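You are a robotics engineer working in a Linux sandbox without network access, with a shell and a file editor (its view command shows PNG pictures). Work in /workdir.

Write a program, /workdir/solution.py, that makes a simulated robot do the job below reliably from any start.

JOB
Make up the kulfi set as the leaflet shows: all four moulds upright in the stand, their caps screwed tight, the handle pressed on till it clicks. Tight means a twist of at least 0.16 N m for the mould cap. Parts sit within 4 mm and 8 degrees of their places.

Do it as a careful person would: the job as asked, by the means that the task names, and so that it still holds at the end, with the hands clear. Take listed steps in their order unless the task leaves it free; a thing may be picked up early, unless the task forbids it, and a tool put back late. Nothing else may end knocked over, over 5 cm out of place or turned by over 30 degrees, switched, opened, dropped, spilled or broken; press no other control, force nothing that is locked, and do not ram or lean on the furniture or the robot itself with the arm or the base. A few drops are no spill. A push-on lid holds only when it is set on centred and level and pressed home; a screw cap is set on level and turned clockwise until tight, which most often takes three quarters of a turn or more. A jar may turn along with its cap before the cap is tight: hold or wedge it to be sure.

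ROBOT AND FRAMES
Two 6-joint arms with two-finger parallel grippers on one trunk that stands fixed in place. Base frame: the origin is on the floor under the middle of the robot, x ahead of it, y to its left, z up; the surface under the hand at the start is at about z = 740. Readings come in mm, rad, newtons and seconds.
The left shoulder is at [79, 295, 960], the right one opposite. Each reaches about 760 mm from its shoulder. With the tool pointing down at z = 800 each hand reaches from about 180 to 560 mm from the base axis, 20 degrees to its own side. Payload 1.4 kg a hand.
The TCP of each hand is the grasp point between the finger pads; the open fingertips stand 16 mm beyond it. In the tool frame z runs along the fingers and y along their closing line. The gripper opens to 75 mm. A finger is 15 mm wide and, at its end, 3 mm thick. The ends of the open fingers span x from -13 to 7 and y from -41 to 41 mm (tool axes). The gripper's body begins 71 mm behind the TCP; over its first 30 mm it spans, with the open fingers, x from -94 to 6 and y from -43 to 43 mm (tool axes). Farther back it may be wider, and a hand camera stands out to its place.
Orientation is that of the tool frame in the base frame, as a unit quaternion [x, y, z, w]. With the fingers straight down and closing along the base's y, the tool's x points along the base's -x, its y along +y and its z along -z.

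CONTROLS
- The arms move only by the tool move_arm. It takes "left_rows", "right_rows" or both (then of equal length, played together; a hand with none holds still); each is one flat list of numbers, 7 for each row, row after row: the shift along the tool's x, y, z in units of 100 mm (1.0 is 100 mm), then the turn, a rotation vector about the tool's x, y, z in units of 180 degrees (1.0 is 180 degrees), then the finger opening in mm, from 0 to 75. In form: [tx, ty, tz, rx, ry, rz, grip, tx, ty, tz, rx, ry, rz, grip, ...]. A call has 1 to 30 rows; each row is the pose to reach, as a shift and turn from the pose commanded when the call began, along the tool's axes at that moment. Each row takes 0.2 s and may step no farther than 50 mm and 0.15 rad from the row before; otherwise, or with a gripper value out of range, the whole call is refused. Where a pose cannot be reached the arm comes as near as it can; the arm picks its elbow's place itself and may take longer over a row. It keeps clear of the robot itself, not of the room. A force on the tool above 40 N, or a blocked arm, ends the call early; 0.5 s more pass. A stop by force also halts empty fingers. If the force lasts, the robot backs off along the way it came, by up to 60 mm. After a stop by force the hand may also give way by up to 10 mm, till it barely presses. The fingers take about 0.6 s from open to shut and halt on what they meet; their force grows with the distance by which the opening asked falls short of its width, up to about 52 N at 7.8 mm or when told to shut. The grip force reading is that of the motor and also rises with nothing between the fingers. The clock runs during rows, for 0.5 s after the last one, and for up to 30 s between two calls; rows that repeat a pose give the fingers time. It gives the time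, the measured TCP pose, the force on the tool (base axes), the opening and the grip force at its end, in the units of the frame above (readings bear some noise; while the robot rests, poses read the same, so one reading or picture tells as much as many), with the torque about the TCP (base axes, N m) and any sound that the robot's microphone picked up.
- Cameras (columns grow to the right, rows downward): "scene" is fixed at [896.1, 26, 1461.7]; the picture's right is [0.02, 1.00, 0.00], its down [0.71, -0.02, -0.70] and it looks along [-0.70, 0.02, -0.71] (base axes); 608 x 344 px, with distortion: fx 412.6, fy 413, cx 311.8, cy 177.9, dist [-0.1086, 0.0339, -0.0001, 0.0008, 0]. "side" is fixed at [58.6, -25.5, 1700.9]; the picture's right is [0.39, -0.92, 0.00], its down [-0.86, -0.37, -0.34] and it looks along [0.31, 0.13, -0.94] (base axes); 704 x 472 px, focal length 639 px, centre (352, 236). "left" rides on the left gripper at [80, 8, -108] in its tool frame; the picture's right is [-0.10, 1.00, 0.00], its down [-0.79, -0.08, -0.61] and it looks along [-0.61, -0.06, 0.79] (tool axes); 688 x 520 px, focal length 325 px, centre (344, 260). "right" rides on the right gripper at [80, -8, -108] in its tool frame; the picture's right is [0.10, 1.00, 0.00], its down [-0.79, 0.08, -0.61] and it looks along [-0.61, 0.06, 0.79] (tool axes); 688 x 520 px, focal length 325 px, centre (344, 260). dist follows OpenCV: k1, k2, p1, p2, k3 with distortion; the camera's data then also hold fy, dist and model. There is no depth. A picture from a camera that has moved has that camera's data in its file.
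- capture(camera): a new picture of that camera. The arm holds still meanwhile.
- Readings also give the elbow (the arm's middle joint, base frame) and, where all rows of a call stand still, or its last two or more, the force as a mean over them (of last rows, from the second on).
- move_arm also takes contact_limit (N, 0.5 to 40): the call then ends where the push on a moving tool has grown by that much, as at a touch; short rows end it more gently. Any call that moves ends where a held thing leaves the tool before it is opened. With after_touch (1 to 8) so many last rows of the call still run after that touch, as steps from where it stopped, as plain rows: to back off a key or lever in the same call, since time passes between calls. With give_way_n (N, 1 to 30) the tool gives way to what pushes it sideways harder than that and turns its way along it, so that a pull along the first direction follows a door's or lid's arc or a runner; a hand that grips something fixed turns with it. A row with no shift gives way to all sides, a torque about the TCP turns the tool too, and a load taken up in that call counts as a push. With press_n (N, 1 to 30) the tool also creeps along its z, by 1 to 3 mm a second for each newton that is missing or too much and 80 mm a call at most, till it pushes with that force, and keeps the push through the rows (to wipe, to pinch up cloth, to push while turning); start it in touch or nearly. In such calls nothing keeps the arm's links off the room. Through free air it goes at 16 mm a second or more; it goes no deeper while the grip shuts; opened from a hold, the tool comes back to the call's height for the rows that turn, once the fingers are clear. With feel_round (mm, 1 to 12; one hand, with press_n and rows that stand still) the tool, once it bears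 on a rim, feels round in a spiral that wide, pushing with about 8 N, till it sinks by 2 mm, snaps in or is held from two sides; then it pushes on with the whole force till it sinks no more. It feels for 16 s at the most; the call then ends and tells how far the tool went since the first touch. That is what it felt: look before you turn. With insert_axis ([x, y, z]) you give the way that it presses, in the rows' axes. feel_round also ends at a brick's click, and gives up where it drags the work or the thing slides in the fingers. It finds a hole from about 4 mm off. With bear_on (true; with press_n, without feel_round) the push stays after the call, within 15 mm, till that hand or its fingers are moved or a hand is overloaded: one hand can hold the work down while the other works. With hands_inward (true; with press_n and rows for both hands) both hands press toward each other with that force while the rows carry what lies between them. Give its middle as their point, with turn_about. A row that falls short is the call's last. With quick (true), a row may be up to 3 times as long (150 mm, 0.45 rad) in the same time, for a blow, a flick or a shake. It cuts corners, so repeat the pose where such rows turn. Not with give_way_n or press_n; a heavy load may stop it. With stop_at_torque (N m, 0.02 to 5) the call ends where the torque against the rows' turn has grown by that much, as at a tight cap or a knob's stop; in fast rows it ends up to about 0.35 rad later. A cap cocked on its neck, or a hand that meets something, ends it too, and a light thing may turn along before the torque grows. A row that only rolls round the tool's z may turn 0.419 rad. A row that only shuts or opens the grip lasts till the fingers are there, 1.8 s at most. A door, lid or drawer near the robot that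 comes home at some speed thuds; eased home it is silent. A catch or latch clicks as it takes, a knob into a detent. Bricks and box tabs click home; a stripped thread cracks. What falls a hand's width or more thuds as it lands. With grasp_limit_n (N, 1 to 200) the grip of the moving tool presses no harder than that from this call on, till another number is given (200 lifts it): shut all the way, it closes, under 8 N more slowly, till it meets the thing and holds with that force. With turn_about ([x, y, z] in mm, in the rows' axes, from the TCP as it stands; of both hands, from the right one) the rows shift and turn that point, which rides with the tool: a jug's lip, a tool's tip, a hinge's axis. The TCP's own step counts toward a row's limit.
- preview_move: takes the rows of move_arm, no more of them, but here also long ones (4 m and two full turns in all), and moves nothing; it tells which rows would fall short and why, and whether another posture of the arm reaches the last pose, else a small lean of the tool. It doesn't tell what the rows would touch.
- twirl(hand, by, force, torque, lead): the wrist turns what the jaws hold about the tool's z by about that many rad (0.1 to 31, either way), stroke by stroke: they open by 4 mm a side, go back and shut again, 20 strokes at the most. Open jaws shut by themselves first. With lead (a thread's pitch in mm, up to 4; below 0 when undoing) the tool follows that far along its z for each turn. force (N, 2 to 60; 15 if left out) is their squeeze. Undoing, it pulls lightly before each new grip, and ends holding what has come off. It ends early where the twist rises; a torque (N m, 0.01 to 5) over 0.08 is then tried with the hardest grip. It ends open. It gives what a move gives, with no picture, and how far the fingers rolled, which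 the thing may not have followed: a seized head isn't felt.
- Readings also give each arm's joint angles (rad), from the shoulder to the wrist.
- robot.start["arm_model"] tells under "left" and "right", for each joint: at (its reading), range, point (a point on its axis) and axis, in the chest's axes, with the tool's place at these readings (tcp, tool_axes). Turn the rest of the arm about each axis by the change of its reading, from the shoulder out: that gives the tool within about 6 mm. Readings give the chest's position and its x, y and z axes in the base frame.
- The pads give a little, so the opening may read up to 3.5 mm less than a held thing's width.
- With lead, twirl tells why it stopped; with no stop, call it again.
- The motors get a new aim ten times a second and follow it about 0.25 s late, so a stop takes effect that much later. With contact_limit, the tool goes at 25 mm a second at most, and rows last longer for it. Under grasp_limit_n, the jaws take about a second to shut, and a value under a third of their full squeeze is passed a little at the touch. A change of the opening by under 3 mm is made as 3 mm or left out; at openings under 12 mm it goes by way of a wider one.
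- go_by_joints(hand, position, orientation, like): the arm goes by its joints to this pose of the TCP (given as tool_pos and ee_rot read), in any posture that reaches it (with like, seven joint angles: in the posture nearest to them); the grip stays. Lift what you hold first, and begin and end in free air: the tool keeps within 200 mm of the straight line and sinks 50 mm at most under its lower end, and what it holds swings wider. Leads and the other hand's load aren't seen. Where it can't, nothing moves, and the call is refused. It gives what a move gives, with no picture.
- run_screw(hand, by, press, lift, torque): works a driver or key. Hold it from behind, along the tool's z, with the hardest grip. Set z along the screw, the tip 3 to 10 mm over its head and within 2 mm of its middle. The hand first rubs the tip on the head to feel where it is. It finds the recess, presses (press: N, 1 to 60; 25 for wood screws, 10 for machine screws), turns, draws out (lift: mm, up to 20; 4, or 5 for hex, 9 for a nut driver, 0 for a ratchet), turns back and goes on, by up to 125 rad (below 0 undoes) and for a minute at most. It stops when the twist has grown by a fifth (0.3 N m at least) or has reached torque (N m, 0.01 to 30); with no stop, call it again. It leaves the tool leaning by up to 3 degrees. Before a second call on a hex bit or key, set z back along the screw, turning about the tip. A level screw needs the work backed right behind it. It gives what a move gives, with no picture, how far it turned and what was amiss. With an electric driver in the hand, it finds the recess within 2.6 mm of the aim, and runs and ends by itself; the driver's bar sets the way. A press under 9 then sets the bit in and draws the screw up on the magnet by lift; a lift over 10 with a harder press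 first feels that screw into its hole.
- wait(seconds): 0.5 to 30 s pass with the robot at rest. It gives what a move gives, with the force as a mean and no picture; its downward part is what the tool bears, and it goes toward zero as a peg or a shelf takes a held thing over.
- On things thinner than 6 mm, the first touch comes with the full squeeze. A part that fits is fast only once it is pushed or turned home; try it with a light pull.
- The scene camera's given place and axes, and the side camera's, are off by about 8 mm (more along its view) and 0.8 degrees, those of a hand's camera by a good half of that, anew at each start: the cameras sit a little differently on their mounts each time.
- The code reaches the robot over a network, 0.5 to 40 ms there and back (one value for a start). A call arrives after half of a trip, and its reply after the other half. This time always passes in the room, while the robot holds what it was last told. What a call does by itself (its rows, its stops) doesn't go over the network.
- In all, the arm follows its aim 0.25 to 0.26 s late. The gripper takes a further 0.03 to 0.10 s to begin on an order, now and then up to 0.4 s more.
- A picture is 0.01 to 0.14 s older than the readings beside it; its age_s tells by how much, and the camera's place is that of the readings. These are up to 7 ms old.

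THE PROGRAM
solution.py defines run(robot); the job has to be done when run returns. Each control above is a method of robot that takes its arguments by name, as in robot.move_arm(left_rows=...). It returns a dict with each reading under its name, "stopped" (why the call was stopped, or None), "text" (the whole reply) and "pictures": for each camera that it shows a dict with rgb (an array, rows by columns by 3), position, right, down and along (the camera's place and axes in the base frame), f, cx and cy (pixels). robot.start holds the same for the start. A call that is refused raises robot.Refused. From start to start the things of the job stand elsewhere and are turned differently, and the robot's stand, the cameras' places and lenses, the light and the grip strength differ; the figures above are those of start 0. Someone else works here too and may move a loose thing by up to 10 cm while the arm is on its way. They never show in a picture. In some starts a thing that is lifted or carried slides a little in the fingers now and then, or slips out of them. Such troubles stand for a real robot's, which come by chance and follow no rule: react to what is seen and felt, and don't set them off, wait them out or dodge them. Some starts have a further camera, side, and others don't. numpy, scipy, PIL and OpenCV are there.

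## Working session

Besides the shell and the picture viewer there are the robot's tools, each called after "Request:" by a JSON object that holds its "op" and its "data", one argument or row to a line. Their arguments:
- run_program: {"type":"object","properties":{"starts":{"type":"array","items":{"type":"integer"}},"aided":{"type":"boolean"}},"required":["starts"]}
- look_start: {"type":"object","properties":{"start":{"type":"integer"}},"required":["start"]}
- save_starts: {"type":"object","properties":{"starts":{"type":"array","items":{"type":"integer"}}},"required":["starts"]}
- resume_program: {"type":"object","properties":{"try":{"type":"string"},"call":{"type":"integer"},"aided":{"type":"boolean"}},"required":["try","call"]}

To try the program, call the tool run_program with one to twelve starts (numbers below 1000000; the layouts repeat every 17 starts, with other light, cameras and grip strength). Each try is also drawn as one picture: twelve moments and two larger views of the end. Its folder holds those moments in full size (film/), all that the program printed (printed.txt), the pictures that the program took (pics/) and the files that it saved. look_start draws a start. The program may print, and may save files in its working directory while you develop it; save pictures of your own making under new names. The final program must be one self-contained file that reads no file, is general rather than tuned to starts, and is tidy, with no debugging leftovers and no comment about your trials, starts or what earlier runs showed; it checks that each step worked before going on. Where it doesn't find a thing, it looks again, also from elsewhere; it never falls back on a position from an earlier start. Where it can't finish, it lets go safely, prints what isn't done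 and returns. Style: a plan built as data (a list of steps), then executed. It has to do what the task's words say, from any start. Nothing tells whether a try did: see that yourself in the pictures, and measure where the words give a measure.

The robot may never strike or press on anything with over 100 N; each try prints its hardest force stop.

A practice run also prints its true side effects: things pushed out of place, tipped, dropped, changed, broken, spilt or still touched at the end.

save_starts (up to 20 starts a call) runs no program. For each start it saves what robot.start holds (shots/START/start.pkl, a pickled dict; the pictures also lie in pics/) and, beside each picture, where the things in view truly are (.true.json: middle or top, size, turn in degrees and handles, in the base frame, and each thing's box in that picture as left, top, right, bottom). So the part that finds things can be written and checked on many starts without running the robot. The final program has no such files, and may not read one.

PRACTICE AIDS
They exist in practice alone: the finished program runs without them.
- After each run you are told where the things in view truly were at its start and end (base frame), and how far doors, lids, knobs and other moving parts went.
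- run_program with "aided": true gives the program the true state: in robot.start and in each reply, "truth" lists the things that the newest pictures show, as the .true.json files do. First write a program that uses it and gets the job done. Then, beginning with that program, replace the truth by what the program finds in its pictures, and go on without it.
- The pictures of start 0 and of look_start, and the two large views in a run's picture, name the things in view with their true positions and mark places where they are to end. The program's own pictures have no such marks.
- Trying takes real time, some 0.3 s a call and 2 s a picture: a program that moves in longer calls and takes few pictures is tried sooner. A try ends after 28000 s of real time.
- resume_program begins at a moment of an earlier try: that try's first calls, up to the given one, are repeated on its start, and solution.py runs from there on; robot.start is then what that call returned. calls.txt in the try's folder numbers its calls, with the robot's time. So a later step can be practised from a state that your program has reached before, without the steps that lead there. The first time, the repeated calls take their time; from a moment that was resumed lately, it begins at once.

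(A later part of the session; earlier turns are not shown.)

View /tmp/m1.png

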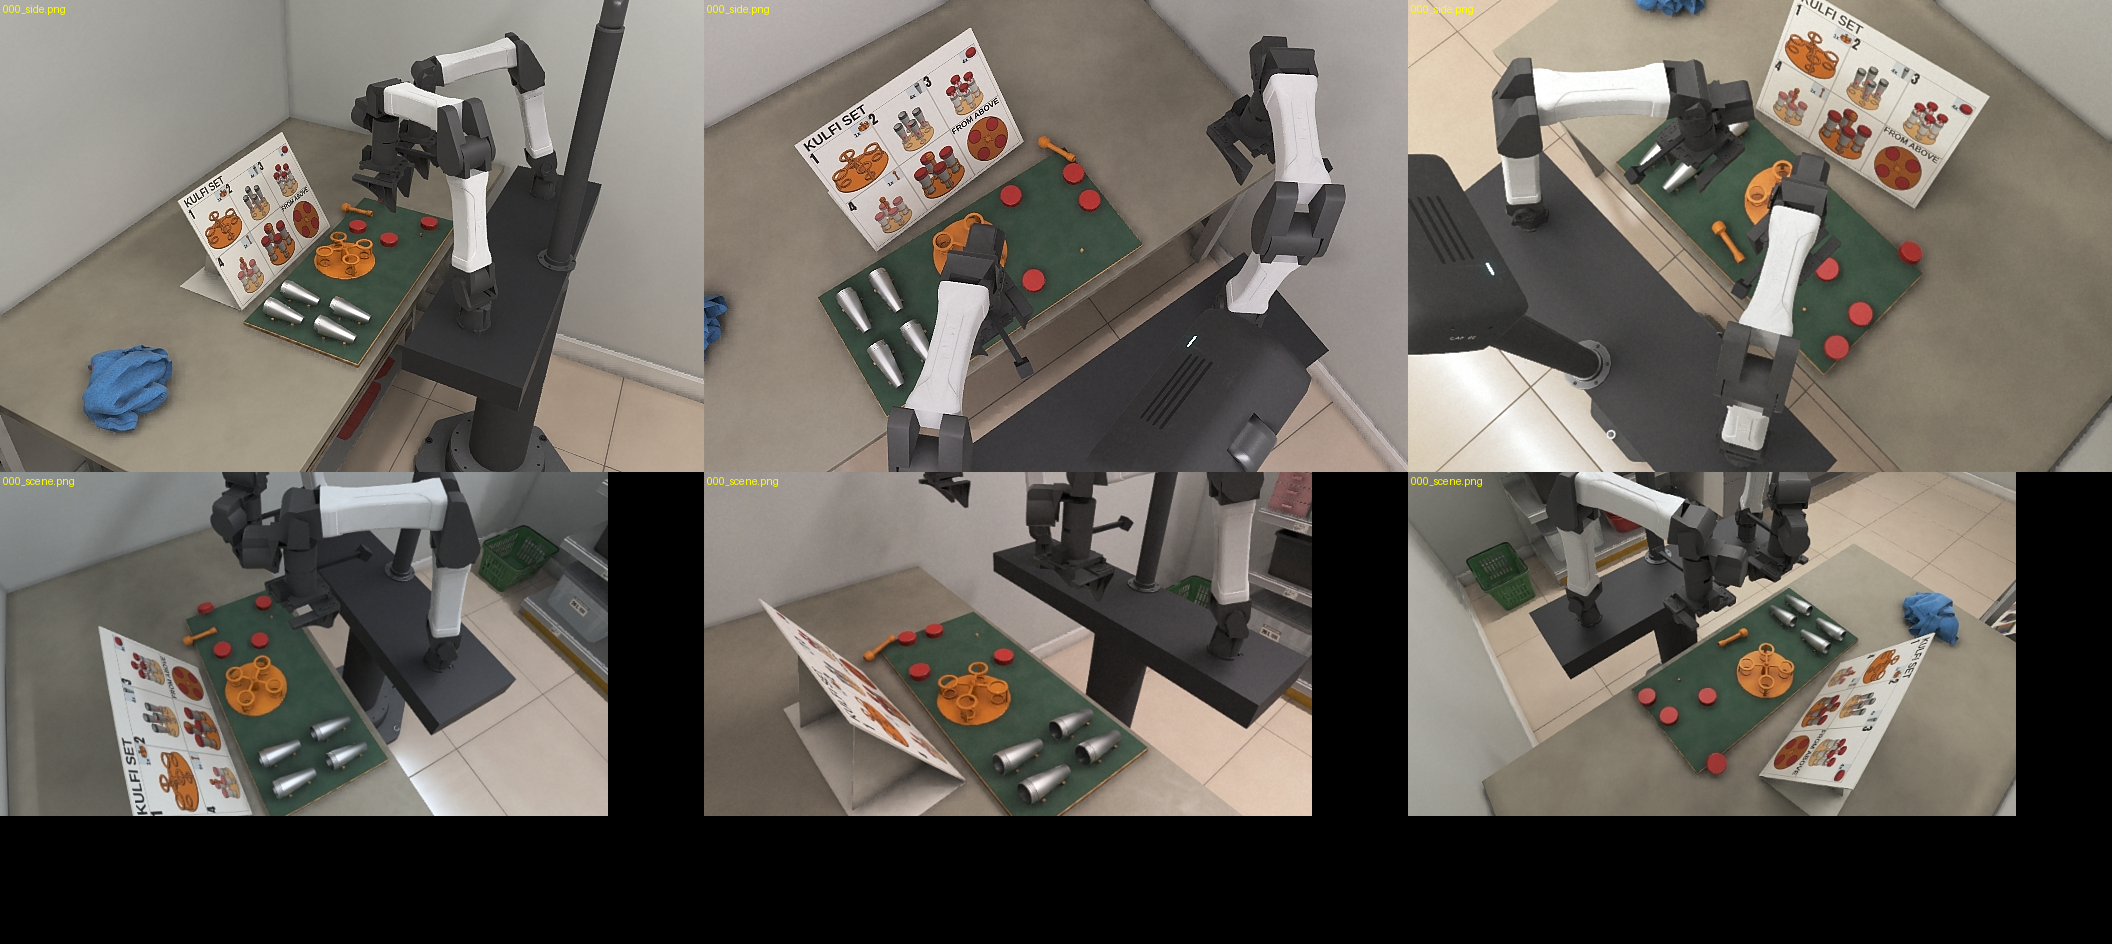

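```bash
cd /workdir && wc -l src/*.py && cat src/build.sh && cat src/10_math.py src/20_shapes.py
```

```text
  177 src/10_math.py
  173 src/20_shapes.py
  221 src/30_vision.py
  160 src/40_arm.py
  223 src/50_world.py
  248 src/60_workplace.py
  210 src/70_job.py
 1412 total
#!/bin/bash
cd /workdir/src; cat [0-9]*.py "$@" > ../solution.py
"""Make up the kulfi set: moulds into the stand, caps screwed tight, handle pressed on.

The arms first calibrate themselves against the kit board with their own cameras. Every
part is then found by fitting its shape to pictures, just before it is touched, and every
step is checked afterwards. Lengths are in mm, angles in rad, poses are 4 x 4 matrices.
"""
import collections
import functools
import itertools

import cv2
import numpy as np
from scipy.optimize import least_squares
from scipy.spatial import ConvexHull
from scipy.spatial.transform import Rotation

# ---------------------------------------------------------------- geometry

UP = np.array([0.0, 0.0, 1.0])
DOWN = np.diag([-1.0, 1.0, -1.0])
DEG = np.pi / 180
norm = np.linalg.norm


def unit(v):
    v = np.asarray(v, float)
    return v / (norm(v, axis=-1, keepdims=True) + 1e-12)


def rx(a):
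    c, s = np.cos(a), np.sin(a)
    return np.array([[1, 0, 0], [0, c, -s], [0, s, c]])


def ry(a):
    c, s = np.cos(a), np.sin(a)
    return np.array([[c, 0, s], [0, 1, 0], [-s, 0, c]])


def rz(a):
    c, s = np.cos(a), np.sin(a)
    return np.array([[c, -s, 0], [s, c, 0], [0, 0, 1]])


def rotation(vector):
    return cv2.Rodrigues(np.array(vector, float))[0]


def rotvec(R):
    return Rotation.from_matrix(R).as_rotvec()


def pose(R, p):
    T = np.eye(4)
    T[:3, :3], T[:3, 3] = R, p
    return T


def shift(*p):
    return pose(np.eye(3), np.ravel(p))


def inv(T):
    return pose(T[:3, :3].T, -T[:3, :3].T @ T[:3, 3])


def apply(T, p):
    return np.asarray(p, float) @ T[:3, :3].T + T[:3, 3]


def twist(v):
    return pose(rotation(v[3:6]), v[:3])


def untwist(T):
    return np.r_[T[:3, 3], rotvec(T[:3, :3])]


def angle(a, b):
    return np.arccos(np.clip(unit(a) @ unit(b), -1, 1))


def swing(a, b):
    """The shortest rotation that takes direction a to direction b."""
    return rotation(unit(np.cross(a, b)) * angle(a, b))


def nudge(T, v, about=(0, 0, 0)):
    """T shifted by v[:3] and turned by v[3:6] about a point of its own, in base axes."""
    pivot = apply(T, about)
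    return pose(rotation(v[3:6]), pivot + v[:3]) @ shift(-pivot) @ T


def raised(T, height):
    return shift(0, 0, height) @ T


def between(path, step):
    """Points along a path, after its first, no farther apart than step in any coordinate."""
    return [a + (b - a) * s for a, b in zip(path, path[1:])
            for s in np.linspace(0, 1, 2 + int(abs(b - a).max() / step))[1:]]


def ramp(x, zero, one):
    return np.clip((x - zero) / (one - zero), 0, 1)


# ---------------------------------------------------------------- kinematics of an arm

SIDES = {"left": 1.0, "right": -1.0}
UPPER_ARM, FOREARM, FOREARM_BEND, WRIST = 264.0, 252.24, 0.2402, 73.9
WRIST_TO_TCP = np.array([43.6, 0.0, 166.6])
JOINT_MIN = np.array([-2.583, -1.536, 0.035, -1.536, 0.035, -2.059])
JOINT_MAX = np.array([3.019, 2.059, 3.054, 1.536, 3.107, 2.059])


def arm_base(side):
    return np.array([60.0, 300.0 * side, 960.0])


def forward(side, q):
    """Tool pose, the points shoulder / elbow / forearm end / wrist, and the wrist's axes."""
    yaw = rz(-side * q[0])
    shoulder = arm_base(side) + 20 * yaw[:, 0]
    elbow = shoulder + UPPER_ARM * yaw @ ry(q[1])[:, 2]
    forearm = elbow + FOREARM * yaw @ ry(q[1] + q[2] - FOREARM_BEND)[:, 2]
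    pitch = yaw @ ry(q[1] + q[2] + q[3])
    wrist = forearm + WRIST * pitch[:, 2]
    R = pitch @ rx(-side * (q[4] - np.pi / 2)) @ rz(-side * q[5])
    return pose(R, wrist + R @ WRIST_TO_TCP), np.array([shoulder, elbow, forearm, wrist]), pitch


def inverse(side, T):
    """Joint angles for a tool pose, and the room left to the nearest limit (< 0: no reach)."""
    R = T[:3, :3]
    w = T[:3, 3] - R @ WRIST_TO_TCP - arm_base(side)
    yaw = np.arctan2(w[1], w[0])
    M = rz(-yaw) @ R
    lean = np.arcsin(np.clip(M[1, 2], -1, 1))
    pitch = np.arctan2(M[0, 2], M[2, 2]) % (2 * np.pi)
    roll = (ry(pitch) @ rx(-lean)).T @ M
    out, up = np.hypot(w[0], w[1]) - 20 - WRIST * np.sin(pitch), w[2] - WRIST * np.cos(pitch)
    span = np.hypot(out, up)
    bend = np.arccos(np.clip((span**2 - UPPER_ARM**2 - FOREARM**2) / (2 * UPPER_ARM * FOREARM), -1, 1))
    q1 = np.arctan2(out, up) - np.arctan2(FOREARM * np.sin(bend), UPPER_ARM + FOREARM * np.cos(bend))
    q2 = bend + FOREARM_BEND
    q = np.array([-side * yaw, q1, q2, pitch - q1 - q2, np.pi / 2 + side * lean,
                  -side * np.arctan2(roll[1, 0], roll[0, 0])])
    return q, min((q - JOINT_MIN).min(), (JOINT_MAX - q).min(), (UPPER_ARM + FOREARM - span) / 100)


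# An arm's errors: its base (6), its joints' zeros (6), its tool (6), the sag of two wrist joints (2).
ERROR_MEAN = np.r_[np.zeros(18), 0.008, 0.008]
ERROR_SPREAD = np.r_[15, 15, 8, [0.015] * 3, [0.01] * 3, 0.05, 0.05, 0.04, [3.0] * 3, [0.01] * 3, 0.004, 0.004]
JOINT_STIFFNESS = np.array([80.0, 80.0, 80.0, 10.0, 10.0, 10.0])


def deflection(side, q, wrench):
    """How far the joints' aims must lie beyond q for the tool to exert a wrench (N, N m, base axes)."""
    T = forward(side, q)[0]
    moved = [forward(side, q + d)[0] for d in np.eye(6) * 1e-4]
    J = np.array([np.r_[(U - T)[:3, 3] / 1000, rotvec(U[:3, :3] @ T[:3, :3].T)] for U in moved]) * 1e4
    return J @ wrench / JOINT_STIFFNESS


def true_tool(side, q, error):
    """Where the tool truly is when the joints read q."""
    T, (_, _, forearm, wrist), pitch = forward(side, q)
    hand, middle = apply(T, (-40, 0, -100)), (forearm + wrist) / 2
    lever = lambda arm, axis: (axis[1] * arm[0] - axis[0] * arm[1]) * 0.0098
    sag = np.zeros(6)
    sag[3] = error[18] * lever(0.9 * (hand - forearm) + 0.6 * (middle - forearm), pitch[:, 1])
    sag[4] = error[19] * lever(0.9 * (hand - wrist), -side * pitch[:, 0])
    base = nudge(shift(arm_base(side)), error[:6]) @ shift(-arm_base(side))
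    return base @ forward(side, q + error[6:12] + sag)[0] @ twist(error[12:18])


# ---------------------------------------------------------------- shapes

NOTHING, GREEN, ORANGE, RED, STEEL, DARK = range(6)
BLOCK_EDGES = [(i + a, (i + b) % 4 + c) for i in range(4) for a, b, c in ((0, 1, 0), (4, 1, 4), (0, 0, 4))]


def box(low, high, turn=0.0):
    quad = [(low[0], low[1]), (high[0], low[1]), (high[0], high[1]), (low[0], high[1])]
    return np.array([(x, y, z) for z in (low[2], high[2]) for x, y in quad], float) @ rz(turn).T


def corner_gap(beyond):
    """Distance to a body from how far points lie beyond its sides in each direction."""
    return norm(np.maximum(beyond, 0), axis=1) + np.minimum(beyond.max(1), 0)


class Shape:
    """A body of one colour: profiles (r, z) turned about upright axes, and convex blocks.

    solids are the simpler profiles that the hands keep clear of.
    """

    def __init__(self, name, colour, lathes=(), blocks=(), solids=()):
        self.name, self.colour = name, colour
        self.solids = [(np.array(at), *np.array(profile, float).T) for at, profile in solids]
        self.cones = np.array([(*at, *a, *b) for at, profile in lathes
                               for a, b in zip(profile, profile[1:])], float).reshape(-1, 6)
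        self.planes = [ConvexHull(block).equations for block in blocks]
        points, steps, flanks = [], [], []
        for at, profile in lathes:
            for r, z in sorted(set(profile)):
                if r > 0:
                    a = np.linspace(0, 2 * np.pi, int(np.clip(r * 2.2, 16, 110)), endpoint=False)
                    points.append(np.c_[np.cos(a), np.sin(a), 0 * a] * r + (*at, z))
                    steps.append(np.c_[-np.sin(a), np.cos(a), 0 * a] * 2 * np.pi * r / len(a))
        for block in blocks:
            for i, j in BLOCK_EDGES:
                edge = block[j] - block[i]
                n = int(np.clip(norm(edge) / 2.5, 2, 70))
                points.append(block[i] + (np.arange(n)[:, None] + 0.5) / n * edge)
                steps.append(np.tile(edge / n, (n, 1)))
        for x, y, r0, z0, r1, z1 in self.cones:
            n = int(abs(z1 - z0) / 2.5)
            flanks += [(x, y, r0 + s * (r1 - r0), z0 + s * (z1 - z0), (r1 - r0) / (z1 - z0), abs(z1 - z0) / n, side)
                       for s in (np.arange(n) + 0.5) / max(n, 1) for side in (1, -1)]
        self.points, self.steps = np.vstack(points), np.vstack(steps)
        self.flanks = np.array(flanks).reshape(-1, 7)
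        low, high = self.points.min(0), self.points.max(0)
        self.centre, self.radius = (low + high) / 2, norm(high - low) / 2 + 1

    def outline(self, eye):
        """Points on all edges and on the flanks as seen from eye, each with a step along its line."""
        x, y, r, z, slope, dz, side = self.flanks.T
        ex, ey = eye[0] - x, eye[1] - y
        graze = np.clip((r + slope * (eye[2] - z)) / (np.hypot(ex, ey) + 1e-9), -1, 1)
        a = np.arctan2(ey, ex) + side * np.arccos(graze)
        c, s = np.cos(a), np.sin(a)
        return (np.vstack([self.points, np.c_[x + r * c, y + r * s, z]]),
                np.vstack([self.steps, np.c_[slope * c * dz, slope * s * dz, dz]]))

    def depth(self, eye, rays):
        """How far each ray from eye goes before it meets the body."""
        result = np.full(len(rays), np.inf)
        to_centre = self.centre - eye
        near = np.flatnonzero(to_centre @ to_centre - (rays @ to_centre) ** 2 < self.radius**2)
        d, best = rays[near], result[near]
        with np.errstate(all="ignore"):
            if len(self.cones):
                x, y, r0, z0, r1, z1 = self.cones.T
                height = np.where(abs(z1 - z0) < 0.02, 0.02, z1 - z0)
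                slope = (r1 - r0) / height
                ex, ey, er = eye[0] - x, eye[1] - y, r0 + slope * (eye[2] - z0)
                dx, dy, dz = d[:, :1], d[:, 1:2], d[:, 2:]
                a, b = dx * dx + dy * dy - (slope * dz) ** 2, ex * dx + ey * dy - er * slope * dz
                root = np.sqrt(b * b - a * (ex * ex + ey * ey - er * er))
                for t in ((-b - root) / a, (-b + root) / a):
                    s = (eye[2] + t * dz - z0) / height
                    best = np.minimum(best, np.where((s >= 0) & (s <= 1) & (t > 0), t, np.inf).min(1))
            for planes in self.planes:
                rate = d @ planes[:, :3].T
                t = -(planes[:, :3] @ eye + planes[:, 3]) / rate
                enter, leave = np.where(rate < 0, t, -np.inf).max(1), np.where(rate > 0, t, np.inf).min(1)
                best = np.minimum(best, np.where((enter < leave) & (enter > 0), enter, np.inf))
        result[near] = best
        return result

    def gap(self, points):
        """How far each point is from the body."""
        gaps = []
        for at, r, z in self.solids:
            out = np.hypot(*(points[:, :2] - at).T) - np.interp(points[:, 2], z, r)
            gaps.append(corner_gap(np.c_[out, np.maximum(z[0] - points[:, 2], points[:, 2] - z[-1])]))
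        return np.min(gaps, 0)


TABLE_Z, BOARD_Z = 740.0, 752.0
BOARD_HALF = np.array([150.0, 320.0])
MIDDLE = (0, 0)
RING_TURNS = np.array([45, 135, 225, 315]) * DEG
RINGS = [(54 * np.cos(a), 54 * np.sin(a)) for a in RING_TURNS]
STAND_RADIUS, CUP_FLOOR, RING_TOP, PEG_TOP = 80.2, 3.0, 43.6, 54.0
MOULD_LENGTH, CAP_HEIGHT, HANDLE_LENGTH = 96.5, 16.0, 97.4
MOULD_PROFILE = [(0, 0), (10.8, 0), (20.6, 80.7), (20.6, 84.5), (19.6, 85), (19.6, MOULD_LENGTH), (0, MOULD_LENGTH)]
CAP_PROFILE = [(0, 0.5), (24.1, 0.5), (24.1, 15.1), (23.6, 15.6), (0, 15.6)]
HANDLE_PROFILE = [(0, 0), (9, 0), (9, 12.6), (6.2, 19.5), (6.2, 71.9), (13.2, 78.4), (13.2, 92),
                  (9.4, HANDLE_LENGTH), (0, HANDLE_LENGTH)]

TABLE = Shape("table", STEEL, blocks=[box((150, -900, TABLE_Z - 5), (900, 900, TABLE_Z))])
# The robot's own fixed parts as boxes: the bar under the arms, the two shoulders, the post.
TRUNK = np.array([[(-80, -433.3, 793.5), (162, 433.3, 857)], [(0, 240, 857), (120, 360, 1020)],
                  [(0, -360, 857), (120, -240, 1020)], [(-60, -40, 857), (20, 40, 1700)]], float)
BAR = Shape("bar", DARK, blocks=[box(*TRUNK[0])])
BOARD = Shape("kit board", GREEN, blocks=[box((-147.8, -317.8, -1), (147.8, 317.8, -0.5))])
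STAND = Shape(
    "stand", ORANGE,
    [(MIDDLE, [(STAND_RADIUS, 1.8), (STAND_RADIUS, 2.8), (0, 2.8)]),
     (MIDDLE, [(9.3, 2.8), (9.3, RING_TOP), (4, RING_TOP), (4, PEG_TOP), (0, PEG_TOP)])]
    + [(at, [(16.25, 39), (21.8, 39), (21.8, RING_TOP), (16.25, RING_TOP), (16.25, 39)]) for at in RINGS],
    [block for a in RING_TURNS
     for block in (box((5, -2.7, 39), (33, 2.7, RING_TOP), a), box((72.1, -3.8, 2.8), (75, 3.8, 39), a))],
    [(MIDDLE, [(STAND_RADIUS, 0), (STAND_RADIUS, 3)]), (MIDDLE, [(30, 0), (30, RING_TOP)]),
     (MIDDLE, [(4, 0), (4, PEG_TOP)])] + [(at, [(22, 0), (22, RING_TOP)]) for at in RINGS])
MOULD = Shape("mould", STEEL, [(MIDDLE, MOULD_PROFILE)],
              solids=[(MIDDLE, [(10.8, 0), (20.6, 80.7), (20.6, MOULD_LENGTH)])])
CAP = Shape("cap", RED, [(MIDDLE, CAP_PROFILE)], solids=[(MIDDLE, [(24.3, 0), (24.3, CAP_HEIGHT)])])
HANDLE = Shape("handle", ORANGE, [(MIDDLE, HANDLE_PROFILE)],
               solids=[(MIDDLE, [(9, 0), (9, 13), (6.5, 22), (6.5, 64), (13.2, 77), (13.2, HANDLE_LENGTH)])])

# How a loose part lies on a level surface: the angle of its axis from upright, the height of its middle.
RESTING = {STAND: (0.0, STAND.centre[2]), CAP: (0.0, CAP.centre[2]),
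           MOULD: (83 * DEG, 16.3), HANDLE: (87.3 * DEG, 11.5)}

# The board has four cradles of low chocks for the moulds, and a stud.
CRADLES = [(x, y) for x in (-66.5, 68.5) for y in (190, 265)]
CHOCKS = np.array([(x + dx, y + side * dy, 3.5) for x, y in CRADLES for dx, dy in ((-30, 15), (20, 20.5))
                   for side in (1, -1)] + [(-84, -193, 5)])

# A finger's cross-sections along the tool: z, back edge x, inner face y, outer face y.
FINGER_FRONT = 4.9
FINGER_SECTIONS = np.array([(14, -7.5, -0.3, 2.2), (-12.5, -31.3, 0.7, 7.05),
                            (-46, -66.5, 4.5, 21.2), (-62, -90, 4.5, 26)])


def finger(side, first, last):
    quads = [[(FINGER_FRONT, side * inner, z), (FINGER_FRONT, side * outer, z),
              (back, side * outer, z), (back, side * inner, z)] for z, back, inner, outer in FINGER_SECTIONS]
    return Shape("finger", DARK, blocks=[np.array(quads[i] + quads[i + 1]) for i in range(first, last)])


FINGERS = {side: (finger(side, 0, 2), finger(side, 2, 3)) for side in (1, -1)}
GRIPPER_BODY = Shape("gripper", DARK, blocks=[box((-92, -70, -130), (6, 70, -56))])


def gripper_parts(tool, opening, weight=0):
    parts = [(GRIPPER_BODY, tool, 0)]
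    for side, (tip, root) in FINGERS.items():
        at = tool @ shift(0, side * opening / 2, 0)
        parts += [(tip, at, weight), (root, at, 0)]
    return parts


@functools.lru_cache(None)
def hand_balls(side, opening):
    """Balls (x, y, z, radius; tool frame) that cover the fingers, the gripper and its camera."""
    balls = []
    for z in (15, 9, 2, -6, -15, -25, -35, -46, -55, -63):
        back, *faces = (np.interp(-z, -FINGER_SECTIONS[:, 0], column) for column in FINGER_SECTIONS.T[1:])
        balls += [(x, way * (opening / 2 + y), z, 0) for way in (1, -1) for y in faces
                  for x in np.linspace(FINGER_FRONT + 1, back - 1, 3 + int(-back / 15))]
    balls += [(x, y, -83, 14) for x in np.linspace(-82, -6, 5) for y in np.linspace(-36, 36, 5)]
    balls += [(-43.6, 0, z, 38) for z in (-115, -145)]
    balls += [(x, side * 8, -108, 9) for x in (10, 25, 40, 55)] + [(84, side * 8, -113, 20)]
    return np.array(balls, float)
```

```bash
cd /workdir && cat src/30_vision.py src/40_arm.py
```

```text
# ---------------------------------------------------------------- pictures

MAP_CELL = 2.5
MAP = np.dstack(np.meshgrid(np.arange(110, 760, MAP_CELL), np.arange(-640, 720, MAP_CELL), indexing="ij"))


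class Picture:
    """One picture, free of distortion and colour cast, with a map for each colour of the kit."""

    def __init__(self, data, on_hand):
        self.focal = np.array([data["f"], data.get("fy", data["f"])])
        self.middle = np.array([data["cx"], data["cy"]]) - 0.5
        self.rgb = np.ascontiguousarray(data["rgb"])
        if data.get("dist") is not None:
            K = np.vstack([np.c_[np.diag(self.focal), self.middle], UP])
            self.rgb = cv2.undistort(self.rgb, K, np.array(data["dist"], float))
        axes = Rotation.from_matrix(np.c_[data["right"], data["down"], data["along"]]).as_matrix()
        self.camera = pose(axes, data["position"])
        self.own_parts = []
        image = cv2.GaussianBlur(self.rgb.astype(np.float32) / 255, (0, 0), 0.7)
        self.size = np.array(image.shape[1::-1])
        if on_hand:
            grey = np.median(image[450:505, 260:430].reshape(-1, 3), 0)
        else:
            top = image.max(2)
            grey = image[(top - image.min(2) < 0.3 * top) & (top > 0.12) & (top < 0.9)].mean(0)
        image *= grey.mean() / grey
        self.tones = np.sqrt(image)
        hue, sat, val = cv2.split(cv2.cvtColor(cv2.GaussianBlur(image, (0, 0), 0.6), cv2.COLOR_RGB2HSV))
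        hue = np.where(hue > 270, hue - 360, hue)
        green = ramp(hue, 75, 100) * ramp(hue, 195, 175) * ramp(sat, 0.08, 0.17) * ramp(val, 0.6, 0.45)
        orange = ramp(hue, 10, 17) * ramp(hue, 55, 45) * ramp(sat, 0.38, 0.56) * ramp(val, 0.08, 0.15)
        red = ramp(hue, 17, 10) * ramp(hue, -35, -22) * ramp(sat, 0.25, 0.4) * ramp(val, 0.06, 0.12)
        plain = np.clip(1 - green - orange - red, 0, 1)
        self.colours = [m.astype(np.float32) for m in (
            0 * hue, green, orange, red, plain * ramp(val, 0.1, 0.35), plain * ramp(val, 0.36, 0.26))]

    def project(self, points):
        return points[..., :2] / np.maximum(points[..., 2:], 1.0) * self.focal + self.middle

    def inside(self, pixels, margin=3):
        return ((pixels > margin) & (pixels < self.size - 1 - margin)).all(-1)

    @staticmethod
    def read(image, pixels):
        pixels = pixels.astype(np.float32)
        return cv2.remap(image, pixels[..., 0], pixels[..., 1], cv2.INTER_LINEAR, borderMode=cv2.BORDER_REPLICATE)

    def cast(self, scene, pixels):
        """Depth, index and colour of what a scene (in the camera's frame) shows at these pixels."""
        rays = unit(np.c_[(pixels - self.middle) / self.focal, np.ones(len(pixels))])
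        depths = np.array([shape.depth(inv(T)[:3, 3], rays @ T[:3, :3]) for shape, T, _ in scene]
                          + [np.full(len(rays), 1e4)])
        first = depths.argmin(0)
        return depths.min(0), first, np.array([shape.colour for shape, _, _ in scene] + [NOTHING])[first]

    def render(self, scene, cell):
        """The colours that a scene ought to show, in cells of so many pixels."""
        columns, rows = (np.arange(n // cell) * cell + (cell - 1) / 2 for n in self.size)
        pixels = np.dstack(np.meshgrid(columns, rows))
        return self.cast(scene, pixels.reshape(-1, 2))[2].reshape(pixels.shape[:2])

    def displacement(self, scene, colour, cell=4, reach=25):
        """By how many pixels what has this colour lies off the place where the scene puts it."""
        drawn = (self.render(scene, cell) == colour).astype(np.float32)
        seen = cv2.resize(self.colours[colour], drawn.shape[::-1], interpolation=cv2.INTER_AREA)
        pattern = 1.5 * drawn - 0.5 * cv2.dilate(drawn, np.ones((7, 7), np.uint8))
        scores = cv2.matchTemplate(np.pad(seen, reach), pattern, cv2.TM_CCORR)
        return (np.array(cv2.minMaxLoc(scores)[3]) - reach) * cell

    def from_above(self, image, z):
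        """An image of this picture's size, laid onto the map of the table at height z."""
        seen = apply(inv(self.camera), np.dstack([MAP, np.full(MAP.shape[:2], z)]))
        pixels = self.project(seen)
        return self.read(image, pixels) * (self.inside(pixels) & (seen[..., 2] > 30))

    def edges(self, scene, index):
        """The edge points of one body of the scene that ought to show, with the colours beside them."""
        shape, T, _ = scene[index]
        points, steps = shape.outline(inv(T)[:3, 3])
        seen = apply(T, points)
        pixels = self.project(seen)
        steps = self.project(apply(T, points + steps)) - pixels
        length = norm(steps, axis=1)
        keep = np.flatnonzero((seen[:, 2] > 15) & self.inside(pixels) & (length > 0.3))
        normals, far = unit(np.c_[-steps[keep, 1], steps[keep, 0]]), norm(seen[keep], axis=1)
        (da, ia, ca), (db, ib, cb) = (self.cast(scene, pixels[keep] + s * normals) for s in (-0.4, 0.4))
        shows = ((np.where(da < db, ia, ib) == index) & (abs(np.minimum(da, db) - far) < 7)
                 & (np.maximum(da, db) > far - 1.5) & ((ca != cb) | (abs(da - db) > 8)))
        keep = keep[shows]
        return dict(points=points[keep], pixels=pixels[keep], normals=normals[shows], before=ca[shows],
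                    after=cb[shows], share=np.minimum(length[keep] / 4, 1))

    def match(self, edges, span):
        """For each edge point: the offset along its normal of the best real edge, and how sure it is."""
        offsets = np.arange(-span - 3, span + 4.0)
        rows = np.arange(len(edges["pixels"]))
        at = edges["pixels"][:, None] + edges["normals"][:, None] * offsets[:, None]
        tones = self.read(self.tones, at)
        slope = norm(tones[:, 3:-1] - tones[:, 1:-3], axis=2)
        colours = np.array([self.read(m, at) for m in self.colours])
        behind, ahead = (colours[..., :-6] + colours[..., 1:-5]) / 2, (colours[..., 6:] + colours[..., 5:-1]) / 2
        a, b = edges["before"], edges["after"]
        change = (behind - ahead)[a, rows] + (ahead - behind)[b, rows]
        fits = np.where((a == b)[:, None], 0.5 * (behind * ahead)[a, rows], change / ((a > 0) * 1.0 + (b > 0))[:, None])
        low, mid, high = slope[:, :-2], slope[:, 1:-1], slope[:, 2:]
        score = (mid >= low) * (mid > high) * np.clip(fits, 0, 1) * mid / (mid + 0.04)
        best = (score * np.exp(-0.7 * (offsets[3:-3] / span) ** 2)).argmax(1)
        low, mid, high, score = (m[rows, best] for m in (low, mid, high, score))
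        fine = np.clip((low - high) / np.minimum(2 * (low - 2 * mid + high), -1e-6), -0.5, 0.5)
        return offsets[3:-3][best] + fine, np.where(score > 0.12, score, 0)


class Fit:
    """Fits parameters x so that the bodies' edges lie on the edges in the pictures.

    layout(x) gives for each picture a list of (shape, pose in the camera's frame, weight); bodies of
    weight 0 only hide others. x is drawn toward 0 with the given spread. found is the number of
    outline points that were met, share their part of those that ought to show.
    """

    def __init__(self, pictures, layout, spread, spans, start=None):
        spread = np.asarray(spread, float)
        self.x = np.zeros(len(spread)) if start is None else np.array(start, float)
        self.covariance, self.found, self.share = np.diag(spread**2), 0.0, 0.0
        for span in spans:
            self.lines = []
            for view, (picture, scene) in enumerate(zip(pictures, layout(self.x))):
                for index, (_, _, weight) in enumerate(scene):
                    edges = picture.edges(scene, index) if weight else None
                    if edges and len(edges["share"]):
                        offset, score = picture.match(edges, span)
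                        self.lines.append(dict(edges, view=view, index=index, score=score * weight,
                                               aim=(edges["pixels"] * edges["normals"]).sum(1) + offset))
            if not self.lines:
                return
            misses = lambda x: self.misses(pictures, layout(x))
            weights, miss = self.joined("score") * self.joined("share"), misses(self.x)
            J = np.array([(misses(self.x + d) - miss) * 1e3 for d in np.diag(spread * 1e-3)]).T
            step = np.zeros(len(spread))
            for scale in np.geomspace(max(span * 0.6, 1), max(span * 0.15, 0.7), 6):
                w = weights / (1 + ((miss + J @ step) / scale) ** 2) ** 2 / (2 * scale) ** 2
                H = J.T @ (J * w[:, None]) + np.eye(len(spread))
                step = -np.linalg.solve(H, J.T @ (w * miss) + self.x / spread)
            self.x = self.x + step * spread
        self.covariance = np.linalg.inv(H) * np.outer(spread, spread)
        self.met = (abs(misses(self.x)) < 2) & (weights > 0)
        outline = self.joined("share") * (self.joined("before") != self.joined("after"))
        self.found = outline[self.met].sum()
        self.share = self.found / max(outline.sum(), 1)

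    def joined(self, key):
        return np.concatenate([line[key] for line in self.lines])

    def misses(self, pictures, scenes):
        pixels = np.vstack([pictures[line["view"]].project(apply(scenes[line["view"]][line["index"]][1], line["points"]))
                            for line in self.lines])
        return (pixels * self.joined("normals")).sum(1) - self.joined("aim")


def in_view(picture, bodies, camera=None):
    """Bodies given in the base frame, as a scene for this picture, with the hand that took it."""
    to_camera = inv(picture.camera if camera is None else camera)
    return [(shape, to_camera @ T, weight) for shape, T, weight in bodies] + picture.own_parts


def fit_body(pictures, shape, T, spread, backdrop, spans=(16, 8, 4, 3)):
    """Fits one body near pose T. The bodies of the backdrop may hide it or lie behind it."""
    fixed = [in_view(picture, backdrop) for picture in pictures]
    to_cameras = [inv(picture.camera) for picture in pictures]

    def layout(x):
        moved = nudge(T, x, shape.centre)
        return [[(shape, to_camera @ moved, 1)] + rest for to_camera, rest in zip(to_cameras, fixed)]

    fit = Fit(pictures, layout, spread, spans)
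    fit.pose = nudge(T, fit.x, shape.centre)
    return fit


def presence(pictures, shape, T, backdrop):
    """How much of a body's colour shows where it would make a difference, from 0 to 1."""
    inner = shape.points * (0.6, 0.6, 1)
    inner[:, 2] = np.clip(inner[:, 2], 3, inner[:, 2].max() - 3)
    votes = []
    for picture in pictures:
        scene = in_view(picture, [(shape, T, 0)] + backdrop)
        seen = apply(scene[0][1], inner)
        pixels = picture.project(seen)
        pixels = pixels[picture.inside(pixels) & (seen[:, 2] > 15)]
        if len(pixels):
            telling = (picture.cast(scene, pixels)[1] == 0) & (picture.cast(scene[1:], pixels)[2] != shape.colour)
            colours = [shape.colour, DARK] if shape.colour == STEEL else [shape.colour]
            votes += list(np.max([picture.read(picture.colours[c], pixels[None])[0] for c in colours], 0)[telling])
    return np.mean(votes) if len(votes) > 10 else None


@functools.lru_cache(None)
def footprint(shape, tilt, turn):
    """A filter for the map that answers 1 to this body's outline from above and 0 to a wider patch."""
    half = int((shape.radius + 14) / MAP_CELL)
    steps = np.arange(-half, half + 1) * MAP_CELL
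    R = rz(turn) @ ry(tilt)
    rays = unit(np.array([(x, y, -5000) for x in steps for y in steps])) @ R
    inside = np.isfinite(shape.depth(shape.centre + 5000 * R[2], rays)).reshape(len(steps), -1).astype(np.uint8)
    around = cv2.dilate(inside, np.ones((9, 9), np.uint8)) - cv2.dilate(inside, np.ones((3, 3), np.uint8))
    return (inside / inside.sum() - around / around.sum()).astype(np.float32)


def search(evidence, shape, tilt, turns, most):
    """The likeliest places of a body on a map of evidence: (score, x and y, turn), the best first."""
    scores = np.array([cv2.filter2D(evidence.astype(np.float32), -1, footprint(shape, tilt, turn),
                                    borderType=cv2.BORDER_CONSTANT) for turn in turns])
    best, places = scores.max(0), []
    for _ in range(most):
        cell = np.unravel_index(best.argmax(), best.shape)
        places.append((best[cell], MAP[cell], turns[scores[:, cell[0], cell[1]].argmax()]))
        best = np.where(norm(MAP - MAP[cell], axis=2) < 36, -1, best)
    return places


# ---------------------------------------------------------------- an arm and its camera

OPEN = 75.0
ROW_MM, ROW_RAD, MOST_ROWS = 40.0, 0.13, 28
JOINT_FRICTION = np.array([3, 4, 4, 4, 4, 5]) * 1e-3
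MOST_TRIM = 0.03


class Failed(Exception):
    """A step did not work out."""


def camera_mount(side):
    axes = [[-0.0975 * side, -0.7869, -0.6093], [0.9952, -0.0773 * side, -0.0594 * side], [0, -0.6122, 0.7906]]
    return pose(Rotation.from_matrix(axes).as_matrix(), (79.5, 7.8 * side, -108.2))


class Arm:
    """Moves one arm in true, calibrated poses and takes pictures with its camera.

    The joints are soft springs with friction: trim is how far their aims lie beyond the posture
    that is wanted, heading the way each was last sent. held is a part, posed in the tool's frame.
    """

    def __init__(self, robot, name):
        self.robot, self.name, self.side = robot, name, SIDES[name]
        self.reply = robot.start
        self.forget()
        self.command, self.grip, self.held = self.read_pose(), OPEN, None
        self.trim, self.heading = np.zeros(6), np.zeros(6)

    def forget(self):
        """Drops the calibration."""
        self.error, self.error_covariance = ERROR_MEAN, np.diag(ERROR_SPREAD**2)
        self.mount, self.sightings = camera_mount(self.side), []

    # readings
    def reading(self, key):
        return np.array(self.reply[f"{self.name}_{key}"], float)

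    def read_pose(self):
        T = forward(self.side, self.reading("joint angles")[[0, 1, 3, 4, 5, 6]])[0]
        return pose(T[:3, :3], self.reading("tool_pos"))

    def joints(self):
        return inverse(self.side, self.read_pose())[0]

    def opening(self):
        return float(self.reading("grip_width"))

    def tool(self, q=None):
        return true_tool(self.side, self.joints() if q is None else q, self.error)

    def holding(self):
        """Where the held part is, in the base frame."""
        return self.tool() @ self.held.pose

    def solve(self, T, rounds=3):
        """The joint readings at which the tool truly is at T, and the room left to the limits."""
        aim = T
        for _ in range(rounds):
            q = inverse(self.side, aim)[0]
            aim = forward(self.side, q)[0] @ inv(self.tool(q)) @ T
        return inverse(self.side, aim)

    # motion
    def send(self, aims, **options):
        """Plays poses (as the joints read them) as rows."""
        for first in range(0, len(aims), MOST_ROWS):
            part = aims[first:first + MOST_ROWS]
            steps = [untwist(inv(self.command) @ T) for T in part]
            rows = [float(v) for s in steps for v in (*s[:3] / 100, *s[3:] / np.pi, self.grip)]
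            self.reply = self.robot.move_arm(**{f"{self.name}_rows": rows}, **options)
            trouble = self.reply["stopped"] or ("out of reach" if "out of reach" in self.reply["text"] else None)
            if trouble:
                self.command, self.trim = self.read_pose(), np.zeros(6)
                raise Failed(f"the {self.name} arm stopped: {trouble}")
            for q in np.diff([inverse(self.side, T)[0] for T in [self.command] + part], axis=0):
                self.heading = np.where(abs(q) > 1e-3, np.sign(q), self.heading)
            self.command = part[-1]

    def play(self, postures, mm=ROW_MM, rad=ROW_RAD, rest=0):
        """Moves the aim straight from posture to posture in short enough rows, then rests for some rows."""
        rows, last = [], self.command
        for aim in (forward(self.side, q)[0] for q in postures):
            step = untwist(inv(last) @ aim)
            n = max(1, int(np.ceil(max(norm(step[:3]) / mm, norm(step[3:]) / rad))))
            rows += [last @ twist(step * (i + 1) / n) for i in range(n)]
            last = aim
        self.send(rows + [last] * rest)

    def line(self, *goals, force=(0, 0, 0), moment=(0, 0, 0), **pace):
        """Moves the tool in straight lines through true poses, pushing there with a force and moment."""
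        postures = []
        for T in goals:
            q, room = self.solve(T)
            if room < 0:
                raise Failed(f"the {self.name} arm cannot reach {T[:3, 3].round()}")
            postures.append(q + self.trim + deflection(self.side, q, np.r_[force, moment]))
        self.play(postures, **pace)

    def follow(self, path):
        """Moves through postures, straight in joint space."""
        self.trim = np.zeros(6)
        self.play(between([self.joints()] + path, 0.11), mm=46, rad=0.145, rest=1)

    def settle(self, T, within=0.7, tries=6):
        """Works the joints' friction out till the tool rests at T. Tells how far off it still is."""
        goal = self.solve(T)[0]
        for left in range(tries, -1, -1):
            off = untwist(inv(self.tool()) @ T)
            if not left or (norm(off[:3]) < within and norm(off[3:]) < within * DEG):
                return norm(off[:3])
            miss = goal - self.joints()
            turning = (np.sign(miss) != self.heading) & (abs(miss) > 1e-3)
            self.trim = np.clip(self.trim + 0.9 * miss + turning * np.sign(miss) * JOINT_FRICTION, -MOST_TRIM, MOST_TRIM)
            self.line(T, rest=1)

    def set_grip(self, opening, squeeze=200):
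        self.grip = float(opening)
        self.send([self.command] * 3, grasp_limit_n=squeeze)

    # camera
    def look(self):
        picture = Picture(self.robot.capture(camera=self.name)["pictures"][self.name], on_hand=True)
        picture.camera = self.tool() @ self.mount
        picture.own_parts = gripper_parts(inv(self.mount), self.opening())
        return picture

    def fit_mount(self, pictures):
        """Finds how the camera sits on the hand from the outline of the fingers."""
        nominal = camera_mount(self.side)
        layout = lambda x: [gripper_parts(inv(nominal @ twist(x)), self.opening(), 1)] * len(pictures)
        fits = [Fit(pictures, layout, [3.5] * 3 + [0.003] * 3, (20, 12, 6, 3, 3), (0, dy, 0, 0, 0, 0))
                for dy in (0, -4, 4)]
        self.mount = nominal @ twist(max(fits, key=lambda fit: fit.found).x)

    def camera_doubt(self, q):
        """Covariance of the camera's pose at these joints, in its own frame."""
        base = inv(self.tool(q) @ self.mount)
        J = np.array([untwist(base @ true_tool(self.side, q, self.error + d) @ self.mount) * 100
                      for d in np.diag(ERROR_SPREAD / 100)]).T / ERROR_SPREAD
        return J @ self.error_covariance @ J.T + np.diag([0.7] * 3 + [0.002] * 3) ** 2

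    def add_sighting(self, camera, covariance):
        """Notes the measured pose of the camera with the arm as it stands."""
        floor = np.diag([0.4] * 3 + [0.0015] * 3) ** 2
        self.sightings.append((self.joints(), inv(camera), np.linalg.inv(np.linalg.cholesky(covariance + floor))))

    def fit_errors(self):
        def misses(z):
            error = ERROR_MEAN + z * ERROR_SPREAD
            return np.concatenate([z] + [white @ untwist(seen @ true_tool(self.side, q, error) @ self.mount)
                                         for q, seen, white in self.sightings])

        result = least_squares(misses, (self.error - ERROR_MEAN) / ERROR_SPREAD, loss="soft_l1", f_scale=2.0, max_nfev=8)
        self.error = ERROR_MEAN + result.x * ERROR_SPREAD
        self.error_covariance = np.linalg.inv(result.jac.T @ result.jac) * np.outer(ERROR_SPREAD, ERROR_SPREAD)
```

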